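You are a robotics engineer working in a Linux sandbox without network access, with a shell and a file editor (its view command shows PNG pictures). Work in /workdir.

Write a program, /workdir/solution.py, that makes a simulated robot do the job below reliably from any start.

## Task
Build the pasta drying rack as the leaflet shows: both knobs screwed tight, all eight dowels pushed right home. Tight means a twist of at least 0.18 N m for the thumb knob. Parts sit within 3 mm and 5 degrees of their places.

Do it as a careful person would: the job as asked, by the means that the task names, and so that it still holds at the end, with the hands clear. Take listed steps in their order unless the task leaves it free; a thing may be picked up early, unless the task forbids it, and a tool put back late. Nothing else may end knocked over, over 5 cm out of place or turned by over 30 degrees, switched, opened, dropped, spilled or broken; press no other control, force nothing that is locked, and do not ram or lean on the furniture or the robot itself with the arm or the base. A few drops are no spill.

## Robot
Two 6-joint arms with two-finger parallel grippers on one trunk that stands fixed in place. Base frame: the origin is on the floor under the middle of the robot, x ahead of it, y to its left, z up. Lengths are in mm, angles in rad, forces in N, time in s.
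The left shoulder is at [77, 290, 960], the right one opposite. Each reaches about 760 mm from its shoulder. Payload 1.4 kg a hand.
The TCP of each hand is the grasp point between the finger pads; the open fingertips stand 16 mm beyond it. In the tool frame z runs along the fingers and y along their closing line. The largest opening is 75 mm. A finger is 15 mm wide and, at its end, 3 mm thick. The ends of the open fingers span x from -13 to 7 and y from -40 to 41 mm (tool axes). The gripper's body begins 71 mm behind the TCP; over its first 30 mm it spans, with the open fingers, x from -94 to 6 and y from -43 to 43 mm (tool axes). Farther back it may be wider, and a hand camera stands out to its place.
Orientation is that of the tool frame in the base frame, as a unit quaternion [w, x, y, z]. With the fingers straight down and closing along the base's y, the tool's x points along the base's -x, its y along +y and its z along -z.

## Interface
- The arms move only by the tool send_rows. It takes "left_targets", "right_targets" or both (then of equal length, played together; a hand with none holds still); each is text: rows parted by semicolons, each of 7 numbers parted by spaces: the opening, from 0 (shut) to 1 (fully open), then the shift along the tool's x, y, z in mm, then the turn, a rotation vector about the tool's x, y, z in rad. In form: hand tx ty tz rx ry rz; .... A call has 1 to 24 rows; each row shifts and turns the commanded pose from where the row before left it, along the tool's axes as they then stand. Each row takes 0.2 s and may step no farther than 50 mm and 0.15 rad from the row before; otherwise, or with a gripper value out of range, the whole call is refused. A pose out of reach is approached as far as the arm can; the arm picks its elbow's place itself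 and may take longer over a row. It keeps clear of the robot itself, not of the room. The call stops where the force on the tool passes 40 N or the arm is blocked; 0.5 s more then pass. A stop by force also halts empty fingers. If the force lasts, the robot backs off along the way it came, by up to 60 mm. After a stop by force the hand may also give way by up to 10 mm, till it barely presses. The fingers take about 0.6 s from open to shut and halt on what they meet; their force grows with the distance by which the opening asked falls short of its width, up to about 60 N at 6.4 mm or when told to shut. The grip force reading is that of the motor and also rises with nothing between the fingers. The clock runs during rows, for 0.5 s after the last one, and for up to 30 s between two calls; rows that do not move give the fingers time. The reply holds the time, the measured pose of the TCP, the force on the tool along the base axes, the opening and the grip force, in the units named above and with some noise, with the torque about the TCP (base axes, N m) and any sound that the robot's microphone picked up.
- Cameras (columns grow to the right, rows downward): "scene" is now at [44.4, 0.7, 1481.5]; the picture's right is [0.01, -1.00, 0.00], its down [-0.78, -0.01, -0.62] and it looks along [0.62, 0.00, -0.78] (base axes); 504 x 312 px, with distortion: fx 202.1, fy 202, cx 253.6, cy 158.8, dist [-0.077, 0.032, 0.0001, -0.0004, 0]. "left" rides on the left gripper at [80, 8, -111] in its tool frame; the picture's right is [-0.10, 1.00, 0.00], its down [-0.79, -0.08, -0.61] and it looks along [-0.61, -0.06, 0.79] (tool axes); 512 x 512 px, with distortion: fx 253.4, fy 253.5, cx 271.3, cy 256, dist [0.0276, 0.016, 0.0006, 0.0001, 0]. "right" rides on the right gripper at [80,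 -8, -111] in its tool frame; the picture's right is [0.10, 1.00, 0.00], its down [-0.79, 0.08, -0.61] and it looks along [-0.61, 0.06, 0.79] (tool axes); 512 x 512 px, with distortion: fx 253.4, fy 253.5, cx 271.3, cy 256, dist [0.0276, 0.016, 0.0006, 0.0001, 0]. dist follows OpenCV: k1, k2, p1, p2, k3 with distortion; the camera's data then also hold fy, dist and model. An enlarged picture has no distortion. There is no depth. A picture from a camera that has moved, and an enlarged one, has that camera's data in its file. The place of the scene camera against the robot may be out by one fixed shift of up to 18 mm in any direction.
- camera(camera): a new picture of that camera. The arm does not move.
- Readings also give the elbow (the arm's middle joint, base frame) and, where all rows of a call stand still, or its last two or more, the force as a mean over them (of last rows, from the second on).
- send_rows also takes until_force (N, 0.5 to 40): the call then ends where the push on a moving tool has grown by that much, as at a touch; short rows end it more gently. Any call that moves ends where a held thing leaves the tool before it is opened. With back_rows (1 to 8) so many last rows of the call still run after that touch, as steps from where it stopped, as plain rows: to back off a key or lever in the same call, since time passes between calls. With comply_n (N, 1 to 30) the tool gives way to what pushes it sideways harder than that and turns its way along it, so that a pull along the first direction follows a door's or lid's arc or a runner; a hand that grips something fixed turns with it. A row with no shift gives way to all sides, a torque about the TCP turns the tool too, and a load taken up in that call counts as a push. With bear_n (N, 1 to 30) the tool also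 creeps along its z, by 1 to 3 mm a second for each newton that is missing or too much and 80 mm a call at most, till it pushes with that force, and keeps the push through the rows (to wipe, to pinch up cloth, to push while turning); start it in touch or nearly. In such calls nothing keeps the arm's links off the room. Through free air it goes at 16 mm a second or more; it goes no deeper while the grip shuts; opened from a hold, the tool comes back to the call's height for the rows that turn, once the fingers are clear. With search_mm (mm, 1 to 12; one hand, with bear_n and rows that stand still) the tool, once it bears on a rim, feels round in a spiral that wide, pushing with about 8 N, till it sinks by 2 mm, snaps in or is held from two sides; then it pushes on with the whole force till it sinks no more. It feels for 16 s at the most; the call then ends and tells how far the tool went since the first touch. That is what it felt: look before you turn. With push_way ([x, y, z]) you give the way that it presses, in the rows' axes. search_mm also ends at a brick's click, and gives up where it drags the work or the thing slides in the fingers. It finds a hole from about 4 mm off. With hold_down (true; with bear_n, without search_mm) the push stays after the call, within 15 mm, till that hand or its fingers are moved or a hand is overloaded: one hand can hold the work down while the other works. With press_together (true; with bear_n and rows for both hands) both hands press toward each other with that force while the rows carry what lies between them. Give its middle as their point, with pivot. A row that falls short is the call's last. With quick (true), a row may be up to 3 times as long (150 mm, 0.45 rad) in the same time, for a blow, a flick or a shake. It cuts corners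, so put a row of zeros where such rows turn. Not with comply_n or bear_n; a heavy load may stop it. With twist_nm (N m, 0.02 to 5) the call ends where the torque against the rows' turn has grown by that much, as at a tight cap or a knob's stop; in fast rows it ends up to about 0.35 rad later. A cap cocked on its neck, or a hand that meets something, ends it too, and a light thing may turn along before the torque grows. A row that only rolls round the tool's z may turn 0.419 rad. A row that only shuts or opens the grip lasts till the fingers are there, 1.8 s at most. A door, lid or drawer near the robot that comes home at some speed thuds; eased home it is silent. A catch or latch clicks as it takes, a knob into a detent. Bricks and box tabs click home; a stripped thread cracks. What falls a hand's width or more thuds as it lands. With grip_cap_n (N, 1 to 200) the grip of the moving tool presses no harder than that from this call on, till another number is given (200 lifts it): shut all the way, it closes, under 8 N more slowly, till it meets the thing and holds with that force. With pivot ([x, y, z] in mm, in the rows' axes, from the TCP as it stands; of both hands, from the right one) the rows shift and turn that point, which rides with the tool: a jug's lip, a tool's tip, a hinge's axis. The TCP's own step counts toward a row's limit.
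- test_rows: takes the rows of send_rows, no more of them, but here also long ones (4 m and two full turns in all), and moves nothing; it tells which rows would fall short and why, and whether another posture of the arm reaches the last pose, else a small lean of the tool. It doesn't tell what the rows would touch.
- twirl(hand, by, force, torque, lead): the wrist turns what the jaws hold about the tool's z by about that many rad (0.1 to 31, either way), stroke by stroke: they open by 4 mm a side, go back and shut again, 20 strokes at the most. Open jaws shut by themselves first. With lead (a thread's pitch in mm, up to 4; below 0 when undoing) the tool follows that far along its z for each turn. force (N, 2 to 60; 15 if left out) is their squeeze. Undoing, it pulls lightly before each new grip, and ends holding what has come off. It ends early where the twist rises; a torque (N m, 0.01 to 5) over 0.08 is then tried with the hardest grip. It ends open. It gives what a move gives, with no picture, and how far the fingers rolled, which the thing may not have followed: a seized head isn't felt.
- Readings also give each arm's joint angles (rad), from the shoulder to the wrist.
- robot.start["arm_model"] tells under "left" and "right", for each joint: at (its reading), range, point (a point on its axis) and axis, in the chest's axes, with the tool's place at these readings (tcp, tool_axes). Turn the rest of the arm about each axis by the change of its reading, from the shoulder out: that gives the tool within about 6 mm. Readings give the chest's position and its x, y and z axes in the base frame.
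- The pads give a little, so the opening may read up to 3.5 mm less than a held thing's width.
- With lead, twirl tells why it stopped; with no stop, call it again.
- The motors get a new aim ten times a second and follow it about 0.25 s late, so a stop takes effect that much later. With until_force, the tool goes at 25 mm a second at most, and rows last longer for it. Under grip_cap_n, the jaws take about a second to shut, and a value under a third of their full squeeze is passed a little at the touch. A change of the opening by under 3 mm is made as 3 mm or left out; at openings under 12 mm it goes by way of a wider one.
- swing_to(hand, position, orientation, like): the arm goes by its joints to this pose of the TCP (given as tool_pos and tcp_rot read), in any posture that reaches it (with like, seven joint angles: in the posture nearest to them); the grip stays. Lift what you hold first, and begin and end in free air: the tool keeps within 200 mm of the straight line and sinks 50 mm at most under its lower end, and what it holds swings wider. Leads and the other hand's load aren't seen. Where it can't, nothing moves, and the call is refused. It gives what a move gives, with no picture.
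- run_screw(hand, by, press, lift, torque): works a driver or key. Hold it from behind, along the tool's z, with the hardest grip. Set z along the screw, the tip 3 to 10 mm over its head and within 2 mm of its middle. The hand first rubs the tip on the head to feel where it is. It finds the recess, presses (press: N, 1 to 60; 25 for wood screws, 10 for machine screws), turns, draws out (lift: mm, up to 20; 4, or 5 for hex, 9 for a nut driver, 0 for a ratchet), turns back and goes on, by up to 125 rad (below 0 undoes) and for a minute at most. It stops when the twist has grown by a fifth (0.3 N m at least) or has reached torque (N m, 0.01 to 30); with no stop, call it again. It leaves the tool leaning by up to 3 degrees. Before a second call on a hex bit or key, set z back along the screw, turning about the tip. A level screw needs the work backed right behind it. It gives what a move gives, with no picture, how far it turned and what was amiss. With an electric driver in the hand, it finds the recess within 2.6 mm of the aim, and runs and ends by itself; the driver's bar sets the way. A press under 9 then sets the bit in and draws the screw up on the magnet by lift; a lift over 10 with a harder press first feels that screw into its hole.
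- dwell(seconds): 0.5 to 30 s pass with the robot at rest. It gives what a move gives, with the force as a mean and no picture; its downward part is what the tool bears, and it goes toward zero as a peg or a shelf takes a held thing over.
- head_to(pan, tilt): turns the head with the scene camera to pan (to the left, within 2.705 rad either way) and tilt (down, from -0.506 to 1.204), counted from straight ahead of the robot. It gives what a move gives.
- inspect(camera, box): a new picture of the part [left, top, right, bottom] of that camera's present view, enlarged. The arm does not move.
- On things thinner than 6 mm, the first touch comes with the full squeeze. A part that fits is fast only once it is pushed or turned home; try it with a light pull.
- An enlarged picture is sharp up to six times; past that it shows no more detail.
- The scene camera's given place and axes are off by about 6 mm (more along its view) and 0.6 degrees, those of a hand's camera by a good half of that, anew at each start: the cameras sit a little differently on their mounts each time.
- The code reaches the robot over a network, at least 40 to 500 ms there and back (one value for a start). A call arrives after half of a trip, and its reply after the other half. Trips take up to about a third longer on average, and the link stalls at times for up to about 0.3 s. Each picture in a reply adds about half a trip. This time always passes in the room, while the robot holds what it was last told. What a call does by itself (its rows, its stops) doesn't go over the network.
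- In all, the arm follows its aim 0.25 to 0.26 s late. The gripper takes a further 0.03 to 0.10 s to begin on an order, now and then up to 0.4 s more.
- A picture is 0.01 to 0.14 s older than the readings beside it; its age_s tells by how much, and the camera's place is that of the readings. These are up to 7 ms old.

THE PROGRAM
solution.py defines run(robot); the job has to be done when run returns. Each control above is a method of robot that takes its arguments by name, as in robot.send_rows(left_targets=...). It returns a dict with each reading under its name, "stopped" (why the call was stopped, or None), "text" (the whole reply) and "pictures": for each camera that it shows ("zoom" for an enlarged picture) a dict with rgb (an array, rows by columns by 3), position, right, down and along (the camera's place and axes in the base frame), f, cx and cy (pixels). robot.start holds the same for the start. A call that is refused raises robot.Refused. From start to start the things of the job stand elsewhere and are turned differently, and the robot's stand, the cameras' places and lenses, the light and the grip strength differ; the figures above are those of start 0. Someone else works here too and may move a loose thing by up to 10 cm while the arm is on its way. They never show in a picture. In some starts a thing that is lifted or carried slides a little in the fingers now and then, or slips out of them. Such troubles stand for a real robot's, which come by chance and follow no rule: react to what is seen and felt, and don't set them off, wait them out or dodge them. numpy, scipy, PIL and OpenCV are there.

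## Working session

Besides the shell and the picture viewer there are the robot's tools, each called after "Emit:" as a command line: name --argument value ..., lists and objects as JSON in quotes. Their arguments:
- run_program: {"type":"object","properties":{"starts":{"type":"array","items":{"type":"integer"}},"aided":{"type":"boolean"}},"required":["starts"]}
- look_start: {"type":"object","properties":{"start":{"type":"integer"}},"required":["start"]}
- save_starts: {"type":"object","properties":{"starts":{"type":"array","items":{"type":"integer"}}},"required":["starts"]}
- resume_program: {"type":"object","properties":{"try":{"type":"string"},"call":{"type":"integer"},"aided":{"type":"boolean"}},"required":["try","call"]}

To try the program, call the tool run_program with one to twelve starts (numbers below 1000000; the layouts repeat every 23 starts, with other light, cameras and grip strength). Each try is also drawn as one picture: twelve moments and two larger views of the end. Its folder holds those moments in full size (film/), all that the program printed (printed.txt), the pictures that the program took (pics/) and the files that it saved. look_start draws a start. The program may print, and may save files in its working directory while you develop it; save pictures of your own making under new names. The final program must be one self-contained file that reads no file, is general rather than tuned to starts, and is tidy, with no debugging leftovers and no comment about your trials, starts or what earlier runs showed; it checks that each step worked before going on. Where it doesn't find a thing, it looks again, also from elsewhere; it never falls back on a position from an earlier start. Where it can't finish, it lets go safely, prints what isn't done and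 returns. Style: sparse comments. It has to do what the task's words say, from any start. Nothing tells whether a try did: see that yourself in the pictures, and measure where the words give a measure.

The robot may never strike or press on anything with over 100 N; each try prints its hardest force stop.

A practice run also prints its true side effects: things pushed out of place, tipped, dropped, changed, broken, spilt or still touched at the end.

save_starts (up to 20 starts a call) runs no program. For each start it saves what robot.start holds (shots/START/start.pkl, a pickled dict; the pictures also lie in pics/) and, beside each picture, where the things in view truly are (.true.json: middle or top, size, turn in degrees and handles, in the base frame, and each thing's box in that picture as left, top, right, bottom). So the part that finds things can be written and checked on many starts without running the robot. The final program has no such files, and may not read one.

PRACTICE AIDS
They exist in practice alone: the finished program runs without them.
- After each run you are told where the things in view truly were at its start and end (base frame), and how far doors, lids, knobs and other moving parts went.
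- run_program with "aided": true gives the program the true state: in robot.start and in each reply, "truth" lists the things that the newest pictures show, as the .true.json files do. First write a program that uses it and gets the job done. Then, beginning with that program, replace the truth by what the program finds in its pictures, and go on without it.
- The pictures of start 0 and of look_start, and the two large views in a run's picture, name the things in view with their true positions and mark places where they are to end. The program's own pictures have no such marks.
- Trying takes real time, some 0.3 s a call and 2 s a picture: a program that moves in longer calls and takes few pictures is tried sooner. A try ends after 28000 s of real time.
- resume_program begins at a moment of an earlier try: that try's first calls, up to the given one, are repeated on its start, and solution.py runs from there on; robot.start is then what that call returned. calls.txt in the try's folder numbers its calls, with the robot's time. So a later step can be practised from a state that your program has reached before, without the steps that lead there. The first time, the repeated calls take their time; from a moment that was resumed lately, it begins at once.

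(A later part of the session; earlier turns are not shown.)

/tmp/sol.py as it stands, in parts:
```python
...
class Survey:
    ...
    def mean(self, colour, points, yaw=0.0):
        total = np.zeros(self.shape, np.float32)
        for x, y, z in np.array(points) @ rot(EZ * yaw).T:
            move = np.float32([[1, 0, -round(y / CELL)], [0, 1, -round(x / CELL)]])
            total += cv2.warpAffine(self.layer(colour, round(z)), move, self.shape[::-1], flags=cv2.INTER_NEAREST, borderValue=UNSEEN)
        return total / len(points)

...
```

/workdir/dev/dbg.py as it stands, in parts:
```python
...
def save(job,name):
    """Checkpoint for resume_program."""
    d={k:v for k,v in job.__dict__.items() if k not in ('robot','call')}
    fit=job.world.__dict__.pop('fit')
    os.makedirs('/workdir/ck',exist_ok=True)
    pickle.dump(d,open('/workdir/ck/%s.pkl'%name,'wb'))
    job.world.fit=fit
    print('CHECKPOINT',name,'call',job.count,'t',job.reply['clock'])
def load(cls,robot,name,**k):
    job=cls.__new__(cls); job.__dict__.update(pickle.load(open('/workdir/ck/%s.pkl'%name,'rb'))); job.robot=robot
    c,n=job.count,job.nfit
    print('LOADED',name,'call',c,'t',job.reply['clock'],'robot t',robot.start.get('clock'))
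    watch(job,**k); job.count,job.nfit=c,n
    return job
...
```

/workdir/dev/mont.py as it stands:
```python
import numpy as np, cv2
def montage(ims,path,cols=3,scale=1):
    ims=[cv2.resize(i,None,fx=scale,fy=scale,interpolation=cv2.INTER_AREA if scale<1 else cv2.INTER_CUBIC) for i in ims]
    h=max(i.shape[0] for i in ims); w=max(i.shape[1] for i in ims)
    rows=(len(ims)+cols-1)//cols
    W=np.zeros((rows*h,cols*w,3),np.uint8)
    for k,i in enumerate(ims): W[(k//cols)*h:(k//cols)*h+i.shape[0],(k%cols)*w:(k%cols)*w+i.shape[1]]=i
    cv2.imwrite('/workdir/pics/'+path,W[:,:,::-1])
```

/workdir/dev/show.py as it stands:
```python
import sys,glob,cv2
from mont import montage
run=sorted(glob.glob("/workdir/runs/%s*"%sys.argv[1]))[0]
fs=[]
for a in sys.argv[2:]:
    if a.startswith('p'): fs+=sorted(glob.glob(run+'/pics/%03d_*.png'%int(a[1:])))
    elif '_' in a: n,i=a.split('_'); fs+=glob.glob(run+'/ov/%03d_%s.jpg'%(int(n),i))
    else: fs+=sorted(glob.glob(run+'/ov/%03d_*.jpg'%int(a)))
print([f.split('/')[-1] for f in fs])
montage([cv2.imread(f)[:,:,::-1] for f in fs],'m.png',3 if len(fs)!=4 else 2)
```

```bash
cd /workdir/runs; sed -n 1,60p 046_start0/log.txt | cut -c1-220; sed -n 1229,1250p 046_start0/log.txt | cut -c1-200;  sed -n 1358,1363p 046_start0/log.txt | cut -c1-200
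```

```text
  fit1 [11] s3+s3+s3 t=8 (0.2s) s=1.0 bo:0.86/348
  fit2 [14] s3+s3+s3 t=8 (0.2s) s=1.0 fo:1.00/188
  fit3 [14] s3+s3+s3 t=8 (0.3s) s=1.5 fo:1.00/187
   sighting foot 0.82 2 False 1.0 188 [499.63  10.41 761.02]
  fit4 [14] s3+s3+s3 t=8 (0.4s) s=1.9 be:0.97/314
  fit5 [14] s3+s3+s3 t=8 (0.3s) s=1.2 be:0.50/285
  fit6 [14] s3+s3+s3 t=8 (0.4s) s=1.2 be:0.97/313
  fit7 [14] s3+s3+s3 t=8 (0.5s) s=1.9 be:0.68/317
   sighting beam 0.96 4 False 0.97 314 [475.98 164.68 766.52]
  fit8 [14] s3+s3+s3 t=8 (0.4s) s=0.7 po:0.97/38
   sighting post 1.35 1 True 0.97 38 [ 689.37 -183.93  751.49]
  fit9 [14] s3+s3+s3 t=8 (0.2s) s=0.7 po:0.94/37
   sighting post 1.23 1 True 0.94 37 [ 688.66 -103.71  751.49]
  fit10 [14] s3+s3+s3 t=8 (0.3s) s=1.2 do:0.92/55
   sighting dowel 0.95 1 True 0.92 55 [549.61 327.84 765.49]
  fit11 [14] s3+s3+s3 t=8 (0.2s) s=1.3 do:0.74/54
   sighting dowel 0.94 1 True 0.74 54 [469.61 327.23 765.46]
  fit12 [14] s3+s3+s3 t=8 (0.2s) s=0.9 do:0.85/55
   sighting dowel 0.91 1 True 0.85 55 [509.22 327.76 765.43]
  fit13 [14] s3+s3+s3 t=8 (0.1s) s=0.9 do:0.62/57
   sighting dowel 0.88 1 True 0.62 57 [589.16 326.79 765.32]
  fit14 [14] s3+s3+s3 t=8 (0.1s) s=1.3 do:0.51/54
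   sighting dowel 0.81 1 True 0.51 54 [ 596.81 -276.86  765.31]
  fit15 [14] s3+s3+s3 t=8 (0.1s) s=1.2 do:0.87/54
   sighting dowel 0.78 1 True 0.87 54 [ 475.96 -278.25  765.29]
  fit16 [14] s3+s3+s3 t=8 (0.1s) s=1.3 do:0.68/56
   sighting dowel 0.76 1 True 0.68 56 [ 556.58 -277.52  765.28]
  fit17 [14] s3+s3+s3 t=8 (0.1s) s=1.2 do:0.54/54
   sighting dowel 0.74 1 True 0.54 54 [ 516.69 -277.96  765.29]
  fit18 [14] s3+s3+s3 t=8 (0.1s) s=0.7 do:0.63/45
  fit19 [14] s3+s3+s3 t=8 (0.1s) s=0.2 do:0.66/49
   sighting dowel 0.58 2 False 0.63 45 [ 751.33 -293.02  757.24]
  fit20 [14] s3+s3+s3 t=8 (0.1s) s=0.6 do:0.71/43
  fit21 [14] s3+s3+s3 t=8 (0.1s) s=0.6 do:0.71/43
   sighting dowel 0.58 2 False 0.71 43 [748.62 -22.87 757.22]
  fit22 [14] s3+s3+s3 t=8 (0.3s) s=0.2 kn:0.97/56
   sighting knob 1.13 1 False 0.97 56 [ 626.75 -126.01  751.24]
  fit23 [14] s3+s3+s3 t=8 (0.3s) s=0.1 kn:0.90/58
   sighting knob 0.72 1 False 0.9 58 [ 437.58 -141.29  751.26]
  fit24 [16] l1 t=20 (0.2s) s=2.2 fi:0.99/41
  fit25 [16] l1 t=20 (2.3s) s=1.6 bo:1.00/76 fo:0.98/91 be:1.00/46 po:1.00/22 po:1.00/11 do:1.00/17 do:0.87/7 do:0.49/19 do:0.83/28 do:0.88/23 do:0.44/16 do:0.56/23 kn:0.84/28 kn:0.91/32
  fit26 [18] l1 t=22 (0.2s) s=0.4 fi:0.96/41
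  fit27 [18] l1 t=22 (0.9s) s=2.9 bo:0.90/55 fo:0.95/78 be:0.96/92 po:0.93/41 po:1.00/29 do:0.58/15 do:0.62/12 do:0.91/15 do:0.73/16 do:0.63/16 do:0.91/5 do:0.58/22 kn:0.79/23 kn:0.78/28
  fit28 [20] l1 t=26 (0.1s) s=0.2 fi:0.96/41
  fit29 [20] l1 t=26 (1.1s) s=1.6 bo:0.96/76 fo:0.89/145 be:0.98/91 po:1.00/30 do:1.00/8 do:0.95/21 do:0.88/15 do:0.55/26 kn:0.91/26
  fit30 [22] l1 t=29 (0.1s) s=0.1 fi:0.98/41
  fit31 [22] l1 t=29 (1.1s) s=1.0 bo:1.00/31 fo:0.99/111 be:1.00/138 do:0.74/5 do:0.54/32 kn:0.89/27 kn:0.75/6
  fit32 [24] l1 t=34 (0.1s) s=0.1 fi:0.98/41
  fit33 [24] l1 t=34 (2.1s) s=2.4 bo:1.00/54 fo:0.87/75 be:0.94/116 po:1.00/25 po:1.00/46 do:0.97/34 do:0.25/4 do:0.79/21 do:0.41/10 do:0.58/32 kn:0.97/31
  fit34 [28] r1 t=42 (0.2s) s=1.2 fi:1.00/41
  fit35 [28] r1 t=42 (1.2s) s=2.1 bo:0.99/55 fo:0.98/85 be:0.91/108 po:0.93/50 po:0.89/24 do:0.96/24 do:1.00/10 do:1.00/18 do:0.88/23 do:0.73/25 do:0.54/28 do:0.63/21 kn:0.85/30
  fit36 [30] r1 t=45 (0.1s) s=0.5 fi:0.98/41
  fit37 [30] r1 t=45 (0.6s) s=2.1 bo:0.93/45 fo:1.00/107 be:0.92/128 po:0.96/79 po:0.98/41 do:0.75/14 do:0.68/15 do:0.87/14 do:0.80/14 do:0.54/21 kn:0.91/32
  fit38 [32] r1 t=49 (0.1s) s=0.2 fi:1.00/41
  fit39 [32] r1 t=49 (0.7s) s=2.4 bo:0.99/54 fo:0.95/77 be:0.97/80 po:0.95/52 po:0.97/56 do:0.82/16 do:1.00/4 do:0.95/21 do:0.64/17 do:0.51/29 kn:0.86/26
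  fit40 [34] r1 t=52 (0.1s) s=0.4 fi:0.98/41
  fit41 [34] r1 t=52 (1.1s) s=1.8 bo:0.99/19 fo:1.00/124 be:0.89/70 po:0.93/57 do:0.85/5 do:1.00/2 do:0.77/8 do:0.67/28 kn:0.92/30 kn:0.89/17
  fit42 [36] r1 t=57 (0.0s) s=0.3 fi:0.98/41
  fit43 [36] r1 t=57 (0.2s) s=1.7 bo:1.00/62 fo:0.93/84 be:1.00/19 po:0.96/25 po:0.89/46 do:0.62/8 do:0.91/41 do:0.80/4 do:0.69/29 kn:0.92/23 kn:1.00/17
  fit44 [41] s3+s3+s3 t=62 (0.2s) s=0.2 fo:1.00/188
   at press_home:167 < set_dowel:315 < step:88 call 1118
TROUBLE the dowel would not go home
STEP recover [] call 1118 t 1282 real 1389
  [1119] F0 out 3.9 dist 1.6 aside [ 1.5 -0.  -3.5] ang [-0.8 -0.2 -0.2] trim [-0.7  0.  -0.6] [-0.2  0.2 -0.1] F [3.5 2.  0.5] w 10.8
  [1120] F0 out 7.9 dist 2.3 aside [ 1.2 -0.  -3.2] ang [-1.   0.  -0.3] trim [-0.7  0.  -0.6] [-0.2  0.2 -0.1] F [-0.7 -0.2  0.4] w 10.8
  [1121] F0 out 11.9 dist 3.7 aside [ 1.2 -0.  -3.6] ang [-1.1  0.2 -0.6] trim [-0.7  0.  -0.6] [-0.2  0.2 -0.1] F [2.  3.8 2.2] w 10.8
  [1122] F0 out 15.9 dist 5.7 aside [ 1.3 -0.  -3.1] ang [-1.6  0.3 -0.7] trim [-0.7  0.  -0.6] [-0.2  0.2 -0.1] F [-7.2 -3.9 -2.3] w 10.8
  [1123] F0 out 19.9 dist 6.4 aside [ 1.  -0.  -3.5] ang [-1.6  0.3 -0.8] trim [-0.7  0.  -0.6] [-0.2  0.2 -0.1] F [2.6 3.1 1.4] w 10.8
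  [1124] F0 out 6.4 dist 4.6 aside [ 0.6 -0.  -2.9] ang [-1.  -0.4 -0.2] trim [-0.7  0.  -0.6] [-0.2  0.2 -0.1] F [-9.1 -5.2 -4. ] w 10.8
  fit584 [1132] s3+s3+s3 t=1296 (0.6s) s=1.6 fo:1.00/166 be:0.98/82 po:0.97/26 kn:1.00/34
  fit585 [1132] s3+s3+s3 t=1296 (0.6s) s=1.4 fo:0.99/166 be:0.98/82 po:0.94/25 kn:1.00/34
  fit586 [1132] s3+s3+s3 t=1296 (0.2s) s=0.2 do:0.53/49
  fit587 [1132] s3+s3+s3 t=1296 (0.2s) s=0.2 do:0.53/49
  fit588 [1132] s3+s3+s3 t=1296 (0.2s) s=0.5 do:0.80/27
  fit589 [1132] s3+s3+s3 t=1296 (0.2s) s=1.6 do:1.00/18
  fit590 [1132] s3+s3+s3 t=1296 (0.5s) s=1.2 do:0.54/56
   sighting dowel 0.78 1 True 0.54 56 [ 592.18 -287.62  766.41]
  fit591 [1132] s3+s3+s3 t=1296 (0.2s) s=2.2 do:0.95/57
  fit592 [1132] s3+s3+s3 t=1296 (0.1s) s=1.4 do:0.73/57
   sighting dowel 0.69 2 False 0.95 57 [ 516.73 -290.22  758.42]
STEP confirm [] call 1132 t 1296 real 1405
  fit593 [1135] r2+s5 t=1303 (0.8s) s=2.4 fo:0.97/146 be:0.92/192 po:0.96/49 po:0.98/69 kn:0.94/44 kn:0.95/60
STEP recover [] call 1214 t 1375 real 1496
  fit643 [1219] s3+s3+s3 t=1381 (0.5s) s=1.6 fo:1.00/166 be:1.00/82 po:0.97/26 kn:1.00/34
  fit644 [1219] s3+s3+s3 t=1381 (0.7s) s=1.4 fo:1.00/166 be:1.00/82 po:0.97/25 kn:1.00/34
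  fit645 [1219] s3+s3+s3 t=1381 (0.2s) s=0.1 do:0.82/27
  fit646 [1219] s3+s3+s3 t=1381 (0.2s) s=1.6 do:1.00/18
STEP set_dowel [-63.0, -1] call 1219 t 1381 real 1501
```

```bash
cd /workdir/dev; python3 show.py 046_start0 14_0 17_0 18_0 590_0 591_0 20_1
```

```text
['014_0.jpg', '017_0.jpg', '018_0.jpg', '590_0.jpg', '591_0.jpg', '020_1.jpg']
```

View /workdir/pics/m.png

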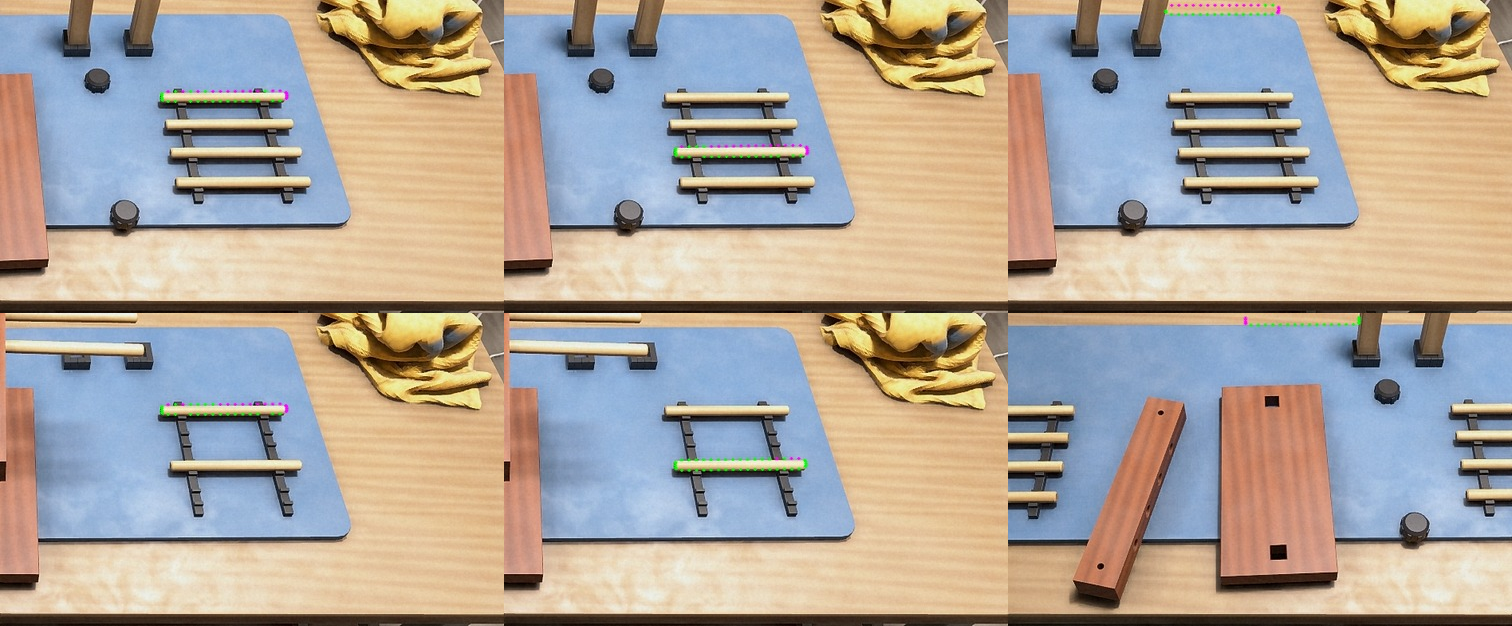

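```bash
cd /workdir/runs/046_start0; ls pics | head -12; python3 -c "
from PIL import Image; import numpy as np
im=Image.open('pics/005_zoom.png') if False else None
import glob
fs=sorted(glob.glob('pics/*.png'))[:12]; print(fs)
"; sed -n 1,20p calls.txt | cut -c1-150; sed -n 1169,1229p log.txt | cut -c1-200 | grep -v "F0 out"
```

```text
000_left.json
000_left.png
000_right.json
000_right.png
000_scene.json
000_scene.png
009_scene.json
009_scene.png
010_zoom.json
010_zoom.png
011_zoom.json
011_zoom.png
['pics/000_left.png', 'pics/000_right.png', 'pics/000_scene.png', 'pics/009_scene.png', 'pics/010_zoom.png', 'pics/011_zoom.png', 'pics/012_zoom.png', 'pics/013_zoom.png', 'pics/014_zoom.png', 'pics/015_zoom.png', 'pics/018_left.png', 'pics/020_left.png']
1 2.6 s send_rows
2 3.4 s swing_to
3 4.1 s swing_to
4 5.7 s send_rows
5 6.5 s swing_to
6 7.2 s swing_to
7 8.3 s head_to
8 8.3 s camera
9 8.4 s inspect
10 8.5 s inspect
11 8.6 s inspect
12 8.8 s inspect
13 8.9 s inspect
14 9.0 s inspect
15 19.5 s send_rows
16 19.5 s camera
17 22.2 s send_rows
18 22.2 s camera
19 25.9 s send_rows
20 25.9 s camera
  fit555 [1069] r2+s5 t=1240 (0.5s) s=1.2 bo:1.00/37 do:0.99/147
  fit556 [1069] r2+s5 t=1240 (0.3s) s=0.6 bo:1.00/37 do:0.99/147
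  fit557 [1069] r2+s5 t=1240 (0.6s) s=1.0 bo:1.00/35 do:0.97/144
  fit558 [1080] s5+r1 t=1254 (0.6s) s=1.9 fo:0.99/126 be:0.98/112 po:0.94/48 po:0.93/65 kn:0.96/38 kn:0.94/52
  fit559 [1080] s5+r1 t=1254 (0.4s) s=1.8 fo:0.98/126 be:0.98/112 po:0.94/48 po:0.96/65 kn:1.00/38 kn:0.93/52
  fit560 [1080] s5+r1 t=1254 (0.8s) s=1.7 fo:0.97/126 be:0.98/113 po:0.94/48 po:0.96/65 kn:0.98/38 kn:0.92/52
  fit561 [1080] s5+r1 t=1254 (0.2s) s=0.9 do:1.00/70
  fit562 [1080] s5+r1 t=1254 (0.3s) s=0.6 do:0.98/69
  fit563 [1080] s5+r1 t=1254 (0.3s) s=0.2 do:0.99/69
   look dist 49.3 aside [-0.3  0.  -2.1] doubt 0.55 in hand [ 2.3 -0.   5.4] [   0.  -165.4    0.1]
  fit564 [1083] s5+r1+r4 t=1254 (0.9s) s=1.7 fo:0.99/149 be:0.97/139 po:0.95/84 po:0.94/65 kn:1.00/38 kn:0.92/53
  fit565 [1083] s5+r1+r4 t=1254 (0.9s) s=1.4 fo:0.99/146 be:0.97/139 po:0.96/84 po:0.94/65 kn:1.00/38 kn:0.92/53
  fit566 [1083] s5+r1+r4 t=1254 (1.1s) s=1.3 fo:0.99/146 be:0.97/139 po:0.97/84 po:0.94/65 kn:1.00/38 kn:0.92/53
  fit567 [1083] s5+r1+r4 t=1254 (0.2s) s=0.4 do:0.96/101
  fit568 [1083] s5+r1+r4 t=1254 (0.1s) s=0.4 do:0.89/102
   look dist 49.3 aside [-0.3  0.  -2.1] doubt 0.30 in hand [2.2 0.  5.4] [  -0.  -165.4    0.1]
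  fit569 [1093] s5+r1+r4 t=1263 (0.9s) s=1.2 fo:0.98/148 be:0.97/144 po:0.94/90 po:0.96/75 kn:0.98/38 kn:0.96/61
  fit570 [1093] s5+r1+r4 t=1263 (1.0s) s=1.1 fo:0.97/148 be:0.97/144 po:0.94/90 po:0.96/75 kn:0.98/38 kn:0.97/61
  fit571 [1093] s5+r1+r4 t=1263 (0.9s) s=1.0 fo:0.98/148 be:0.97/145 po:0.94/90 po:0.96/75 kn:0.98/38 kn:0.97/61
  fit572 [1093] s5+r1+r4 t=1263 (0.1s) s=0.4 do:0.96/105
  fit573 [1093] s5+r1+r4 t=1263 (0.3s) s=0.3 do:0.96/103
   look dist 29.2 aside [-0.9  0.  -0. ] doubt 0.27 in hand [2.3 0.  5.3] [  -0.  -165.4    0.1]
  fit574 [1108] s5+r1+r4 t=1275 (0.4s) s=1.4 fo:0.97/147 be:0.93/151 po:0.91/80 po:0.96/80 kn:0.98/38 kn:0.93/63
  fit575 [1108] s5+r1+r4 t=1275 (0.3s) s=1.2 fo:0.97/146 be:0.93/151 po:0.91/80 po:0.97/80 kn:0.98/38 kn:0.93/63
  fit576 [1108] s5+r1+r4 t=1275 (0.5s) s=1.2 fo:0.97/146 be:0.93/150 po:0.91/80 po:0.97/80 kn:0.98/38 kn:0.93/63
  fit577 [1108] s5+r1+r4 t=1275 (0.2s) s=0.5 do:0.93/93
  fit578 [1108] s5+r1+r4 t=1275 (0.3s) s=0.5 do:0.94/95
   look dist 15.2 aside [ 0.6 -0.  -0.8] doubt 0.41 in hand [2.2 0.  5.3] [  -0.1 -165.4    0.1]
  [1114] F0.5 out -2.2 dist -2.1 aside [ 0.8 -0.  -0.6] ang [-0.  -0.2 -0. ] trim [-0.7  0.  -0.6] [-0.2  0.2 -0.1] F [-2.7 -2.8 -2.1] w 10.8
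  fit579 [1118] s5+r1+r4 t=1282 (0.9s) s=3.5 fo:0.99/144 be:0.91/176 po:0.94/68 po:0.96/82 kn:0.96/38 kn:0.97/46
  fit580 [1118] s5+r1+r4 t=1282 (0.5s) s=1.4 fo:0.99/144 be:0.91/176 po:0.93/69 po:0.96/82 kn:0.94/38 kn:0.97/47
  fit581 [1118] s5+r1+r4 t=1282 (0.5s) s=0.9 fo:0.99/144 be:0.91/176 po:0.93/69 po:0.96/82 kn:0.94/38 kn:0.97/47
  fit582 [1118] s5+r1+r4 t=1282 (0.2s) s=0.7 do:0.90/87
  fit583 [1118] s5+r1+r4 t=1282 (0.2s) s=0.6 do:0.95/89
   look dist -0.1 aside [ 1.4 -0.  -3.9] doubt 2.29 in hand [ 1.6 -0.   5.2] [   0.  -167.7    0.1]
   at press_home:167 < set_dowel:315 < step:88 call 1118
```

```bash
cd /workdir/runs/046_start0; python3 -c "
from PIL import Image; import numpy as np
im=np.array(Image.open('pics/013_zoom.png').convert('RGB')).astype(int)
for x,y0 in ((225,85),(235,142)):
  print(x)
  for y in range(y0,y0+26): 
    p=im[y,x-3:x+4].mean(0); l=np.log(p+5); print(y,p.round().astype(int),'u-v %.2f'%(l[0]-l[2]), 'u+.9v %.2f'%(l[0]-l[1]+.9*(l[2]-l[1])))
Image.open('pics/013_zoom.png').crop((140,70,340,220)).resize((1200,900),Image.NEAREST).save('/workdir/pics/m.png')
"
```

```text
225
85 [147 178 217] u-v -0.38 u+.9v -0.01
86 [149 180 219] u-v -0.37 u+.9v -0.01
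87 [143 174 213] u-v -0.38 u+.9v -0.01
88 [145 174 213] u-v -0.37 u+.9v 0.00
89 [145 175 215] u-v -0.38 u+.9v 0.00
90 [150 180 218] u-v -0.36 u+.9v -0.00
91 [142 167 195] u-v -0.31 u+.9v -0.03
92 [170 185 186] u-v -0.09 u+.9v -0.08
93 [232 236 206] u-v 0.11 u+.9v -0.13
94 [232 230 188] u-v 0.21 u+.9v -0.17
95 [236 231 189] u-v 0.22 u+.9v -0.16
96 [239 228 183] u-v 0.26 u+.9v -0.14
97 [235 214 162] u-v 0.36 u+.9v -0.15
98 [227 195 138] u-v 0.48 u+.9v -0.15
99 [204 163 111] u-v 0.59 u+.9v -0.13
100 [175 139  97] u-v 0.57 u+.9v -0.09
101 [99 74 48] u-v 0.68 u+.9v -0.08
102 [60 45 35] u-v 0.48 u+.9v 0.06
103 [21 13 12] u-v 0.40 u+.9v 0.31
104 [30 26 30] u-v 0.00 u+.9v 0.21
105 [36 34 39] u-v -0.07 u+.9v 0.14
106 [37 37 43] u-v -0.13 u+.9v 0.13
107 [35 39 52] u-v -0.34 u+.9v 0.12
108 [ 79  94 115] u-v -0.36 u+.9v 0.02
109 [124 145 174] u-v -0.33 u+.9v 0.00
110 [116 139 173] u-v -0.39 u+.9v 0.01
235
142 [130 155 189] u-v -0.37 u+.9v 0.01
143 [130 153 189] u-v -0.36 u+.9v 0.02
144 [135 159 193] u-v -0.34 u+.9v 0.01
145 [138 158 188] u-v -0.30 u+.9v 0.02
146 [139 148 163] u-v -0.16 u+.9v 0.02
147 [202 201 192] u-v 0.05 u+.9v -0.04
148 [240 238 211] u-v 0.13 u+.9v -0.10
149 [238 238 207] u-v 0.14 u+.9v -0.12
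150 [241 240 209] u-v 0.14 u+.9v -0.12
151 [241 235 196] u-v 0.20 u+.9v -0.13
152 [234 216 168] u-v 0.32 u+.9v -0.14
153 [233 205 150] u-v 0.43 u+.9v -0.14
154 [216 181 130] u-v 0.50 u+.9v -0.12
155 [189 157 114] u-v 0.49 u+.9v -0.09
156 [114  91  62] u-v 0.58 u+.9v -0.11
157 [69 54 40] u-v 0.49 u+.9v -0.01
158 [26 17 14] u-v 0.51 u+.9v 0.23
159 [34 29 31] u-v 0.07 u+.9v 0.20
160 [37 34 39] u-v -0.05 u+.9v 0.18
161 [37 36 41] u-v -0.10 u+.9v 0.11
162 [43 45 52] u-v -0.18 u+.9v 0.09
163 [46 53 66] u-v -0.32 u+.9v 0.06
164 [ 91 104 124] u-v -0.30 u+.9v 0.03
165 [123 140 167] u-v -0.30 u+.9v 0.02
166 [120 141 171] u-v -0.34 u+.9v 0.02
167 [123 144 176] u-v -0.35 u+.9v 0.02
```

View /workdir/pics/m.png

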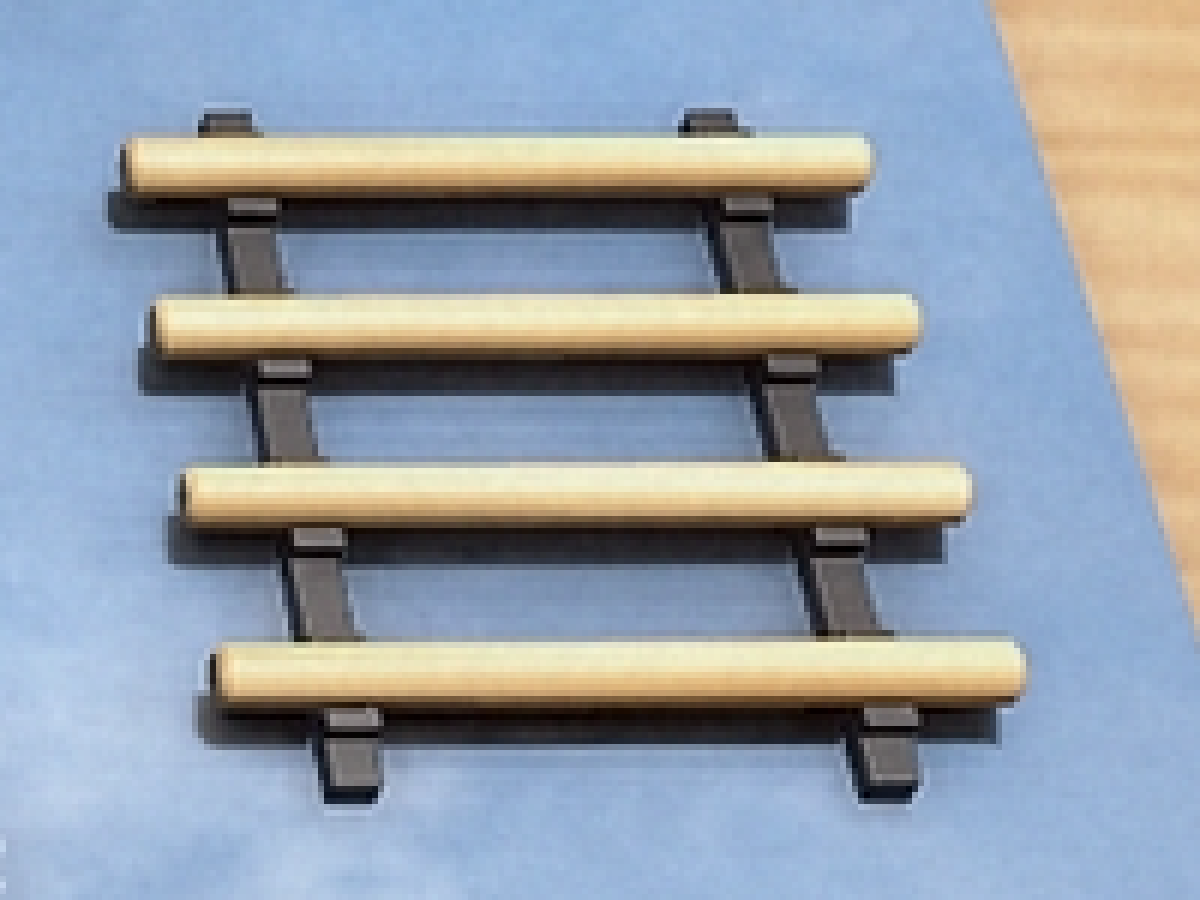

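```bash
cd /workdir; ls shots | sort -n | tr '\n' ' '; echo; python3 - <<'E'
import json,glob,os
for s in sorted(map(int,os.listdir('/workdir/shots'))):
    th={}
    for c in ['scene','left','right']:
        for t in json.load(open(f'/workdir/shots/{s}/pics/000_{c}.true.json'))['things']: th[(t['name'],tuple(t['centre']))]=t
    T=list(th.values())
    print(s,[(t['centre'],t['tilt']) for t in T if t['name'].endswith('knob')],[(t['name'][-4:],t['centre'],t['tilt']) for t in T if t['name'].endswith(('beam','foot')) and (t['tilt'] or t['centre'][2] not in (762,767))])
E
```

```text
0 1 2 3 4 5 6 7 8 9 10 11 12 13 14 15 16 17 18 19 20 21 22 23 24 
0 [([621.0, -136.0, 760.0], 0), ([432.0, -150.0, 760.0], 0)] []
1 [([542.0, -51.0, 760.0], 0), ([386.0, 14.0, 760.0], 0)] []
2 [([531.0, -36.0, 760.0], 0), ([349.0, -90.0, 760.0], 0)] []
3 [([453.0, -104.0, 760.0], 0), ([218.0, -111.0, 748.0], 180)] []
4 [([570.0, -139.0, 760.0], 0), ([447.0, -125.0, 760.0], 0)] []
5 [([485.0, -128.0, 760.0], 0), ([351.0, -100.0, 760.0], 0)] []
6 [([524.0, -63.0, 760.0], 0), ([341.0, -67.0, 760.0], 0)] []
7 [([445.0, -124.0, 760.0], 0), ([303.0, -111.0, 760.0], 0)] []
8 [([483.0, -98.0, 760.0], 0), ([347.0, -65.0, 760.0], 0)] []
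9 [([543.0, -125.0, 760.0], 0), ([378.0, -83.0, 755.0], 26)] []
10 [([553.0, -131.0, 760.0], 0), ([373.0, -111.0, 757.0], 43)] []
11 [([552.0, -162.0, 760.0], 0), ([396.0, -127.0, 760.0], 0)] []
12 [([460.0, -145.0, 760.0], 0), ([352.0, -130.0, 760.0], 0)] []
13 [([439.0, -108.0, 760.0], 0), ([296.0, -95.0, 760.0], 0)] []
14 [([486.0, -176.0, 760.0], 0), ([341.0, -147.0, 760.0], 0)] []
15 [([544.0, -191.0, 760.0], 0), ([395.0, -164.0, 760.0], 0)] []
16 [([539.0, -116.0, 760.0], 0), ([400.0, -175.0, 760.0], 0)] []
17 [([563.0, -88.0, 760.0], 0), ([410.0, -38.0, 760.0], 0)] []
18 [([524.0, -200.0, 760.0], 0), ([346.0, -157.0, 760.0], 0)] []
19 [([538.0, -187.0, 760.0], 0), ([369.0, -190.0, 760.0], 0)] []
20 [([552.0, -148.0, 760.0], 0), ([407.0, -160.0, 760.0], 0)] []
21 [([599.0, -140.0, 760.0], 0), ([432.0, -132.0, 760.0], 0)] []
22 [([461.0, -149.0, 760.0], 0), ([367.0, -182.0, 760.0], 0)] []
23 [([621.0, -136.0, 760.0], 0), ([432.0, -150.0, 760.0], 0)] []
24 [([542.0, -51.0, 760.0], 0), ([386.0, 14.0, 760.0], 0)] []
```

Emit:
save_starts --starts '[26,49,72,32,55,78,33,56]'

```text
shots/26: start.pkl, pics/000_scene.true.json, pics/000_right.true.json, pics/000_left.true.json
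shots/49: start.pkl, pics/000_scene.true.json, pics/000_right.true.json, pics/000_left.true.json
shots/72: start.pkl, pics/000_scene.true.json, pics/000_right.true.json, pics/000_left.true.json
shots/32: start.pkl, pics/000_scene.true.json, pics/000_right.true.json, pics/000_left.true.json
shots/55: start.pkl, pics/000_scene.true.json, pics/000_right.true.json, pics/000_left.true.json
shots/78: start.pkl, pics/000_scene.true.json, pics/000_right.true.json, pics/000_left.true.json
shots/33: start.pkl, pics/000_scene.true.json, pics/000_right.true.json, pics/000_left.true.json
shots/56: start.pkl, pics/000_scene.true.json, pics/000_right.true.json, pics/000_left.true.json
```

```bash
cd /workdir; python3 - <<'E'
import json,glob,os
for s in (3,26,49,72,9,32,55,78,10,33,56):
    th={}
    for c in ['scene','left','right']:
        for t in json.load(open(f'/workdir/shots/{s}/pics/000_{c}.true.json'))['things']: th[(t['name'],tuple(t['centre']))]=t
    T=list(th.values())
    print(s,[(t['centre'],t['tilt'],t['yaw']) for t in T if t['name'].endswith('knob')],[(t['name'],t['centre'],t['yaw']) for t in T if t['name'].endswith(('board','foot'))])
E
cd dev; python3 - <<'E'
import cv2,numpy as np
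from mont import montage
ims=[cv2.resize(cv2.imread(f'/workdir/shots/{s}/pics/000_scene.png')[:,:,::-1],None,fx=1.5,fy=1.5) for s in (3,26,9,32)]
montage(ims,'m.png',2)
E
```

```text
3 [([453.0, -104.0, 760.0], 0, 93.0), ([218.0, -111.0, 748.0], 180, -69.0)] [('pasta rack foot', [479.0, 9.0, 762.0], 91.0), ('blue work board', [430.0, 17.0, 754.0], -91.0)]
26 [([453.0, -104.0, 760.0], 0, 93.0), ([218.0, -111.0, 748.0], 180, -69.0)] [('pasta rack foot', [479.0, 9.0, 762.0], 91.0), ('blue work board', [430.0, 17.0, 754.0], -91.0)]
49 [([453.0, -104.0, 760.0], 0, 93.0), ([218.0, -111.0, 748.0], 180, -69.0)] [('pasta rack foot', [479.0, 9.0, 762.0], 91.0), ('blue work board', [430.0, 17.0, 754.0], -91.0)]
72 [([453.0, -104.0, 760.0], 0, 93.0), ([218.0, -111.0, 748.0], 180, -69.0)] [('pasta rack foot', [479.0, 9.0, 762.0], 91.0), ('blue work board', [430.0, 17.0, 754.0], -91.0)]
9 [([543.0, -125.0, 760.0], 0, -90.0), ([378.0, -83.0, 755.0], 26, 94.0)] [('pasta rack foot', [554.0, 34.0, 762.0], 106.0), ('blue work board', [553.0, 15.0, 754.0], -90.0)]
32 [([543.0, -125.0, 760.0], 0, -90.0), ([378.0, -83.0, 755.0], 26, 94.0)] [('pasta rack foot', [554.0, 34.0, 762.0], 106.0), ('blue work board', [553.0, 15.0, 754.0], -90.0)]
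55 [([543.0, -125.0, 760.0], 0, -90.0), ([378.0, -83.0, 755.0], 26, 94.0)] [('pasta rack foot', [554.0, 34.0, 762.0], 106.0), ('blue work board', [553.0, 15.0, 754.0], -90.0)]
78 [([543.0, -125.0, 760.0], 0, -90.0), ([378.0, -83.0, 755.0], 26, 94.0)] [('pasta rack foot', [554.0, 34.0, 762.0], 106.0), ('blue work board', [553.0, 15.0, 754.0], -90.0)]
10 [([553.0, -131.0, 760.0], 0, 80.0), ([373.0, -111.0, 757.0], 43, -97.0)] [('pasta rack foot', [558.0, -25.0, 762.0], -88.0), ('blue work board', [538.0, -26.0, 754.0], -88.0)]
33 [([553.0, -131.0, 760.0], 0, 80.0), ([373.0, -111.0, 757.0], 43, -97.0)] [('pasta rack foot', [558.0, -25.0, 762.0], -88.0)]
56 [([553.0, -131.0, 760.0], 0, 80.0), ([373.0, -111.0, 757.0], 43, -97.0)] [('pasta rack foot', [558.0, -25.0, 762.0], -88.0), ('blue work board', [538.0, -26.0, 754.0], -88.0)]
```

View /workdir/pics/m.png

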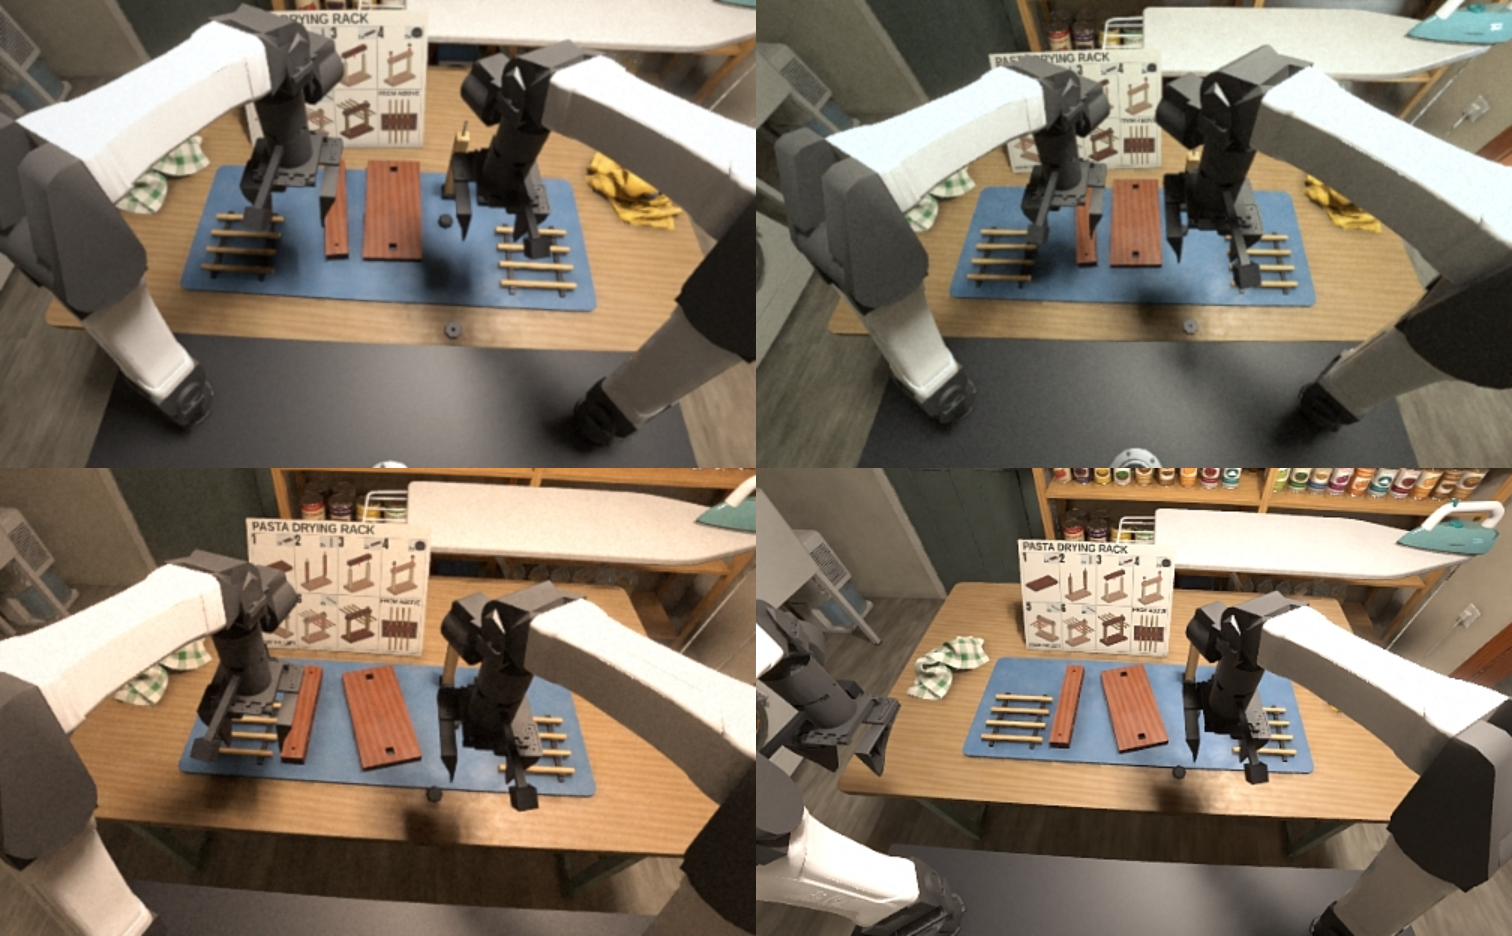

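```bash
cd /workdir/dev; python3 show.py 046_start0 582 583
```

```text
['582_0.jpg', '582_1.jpg', '582_2.jpg', '583_0.jpg', '583_1.jpg', '583_2.jpg']
```

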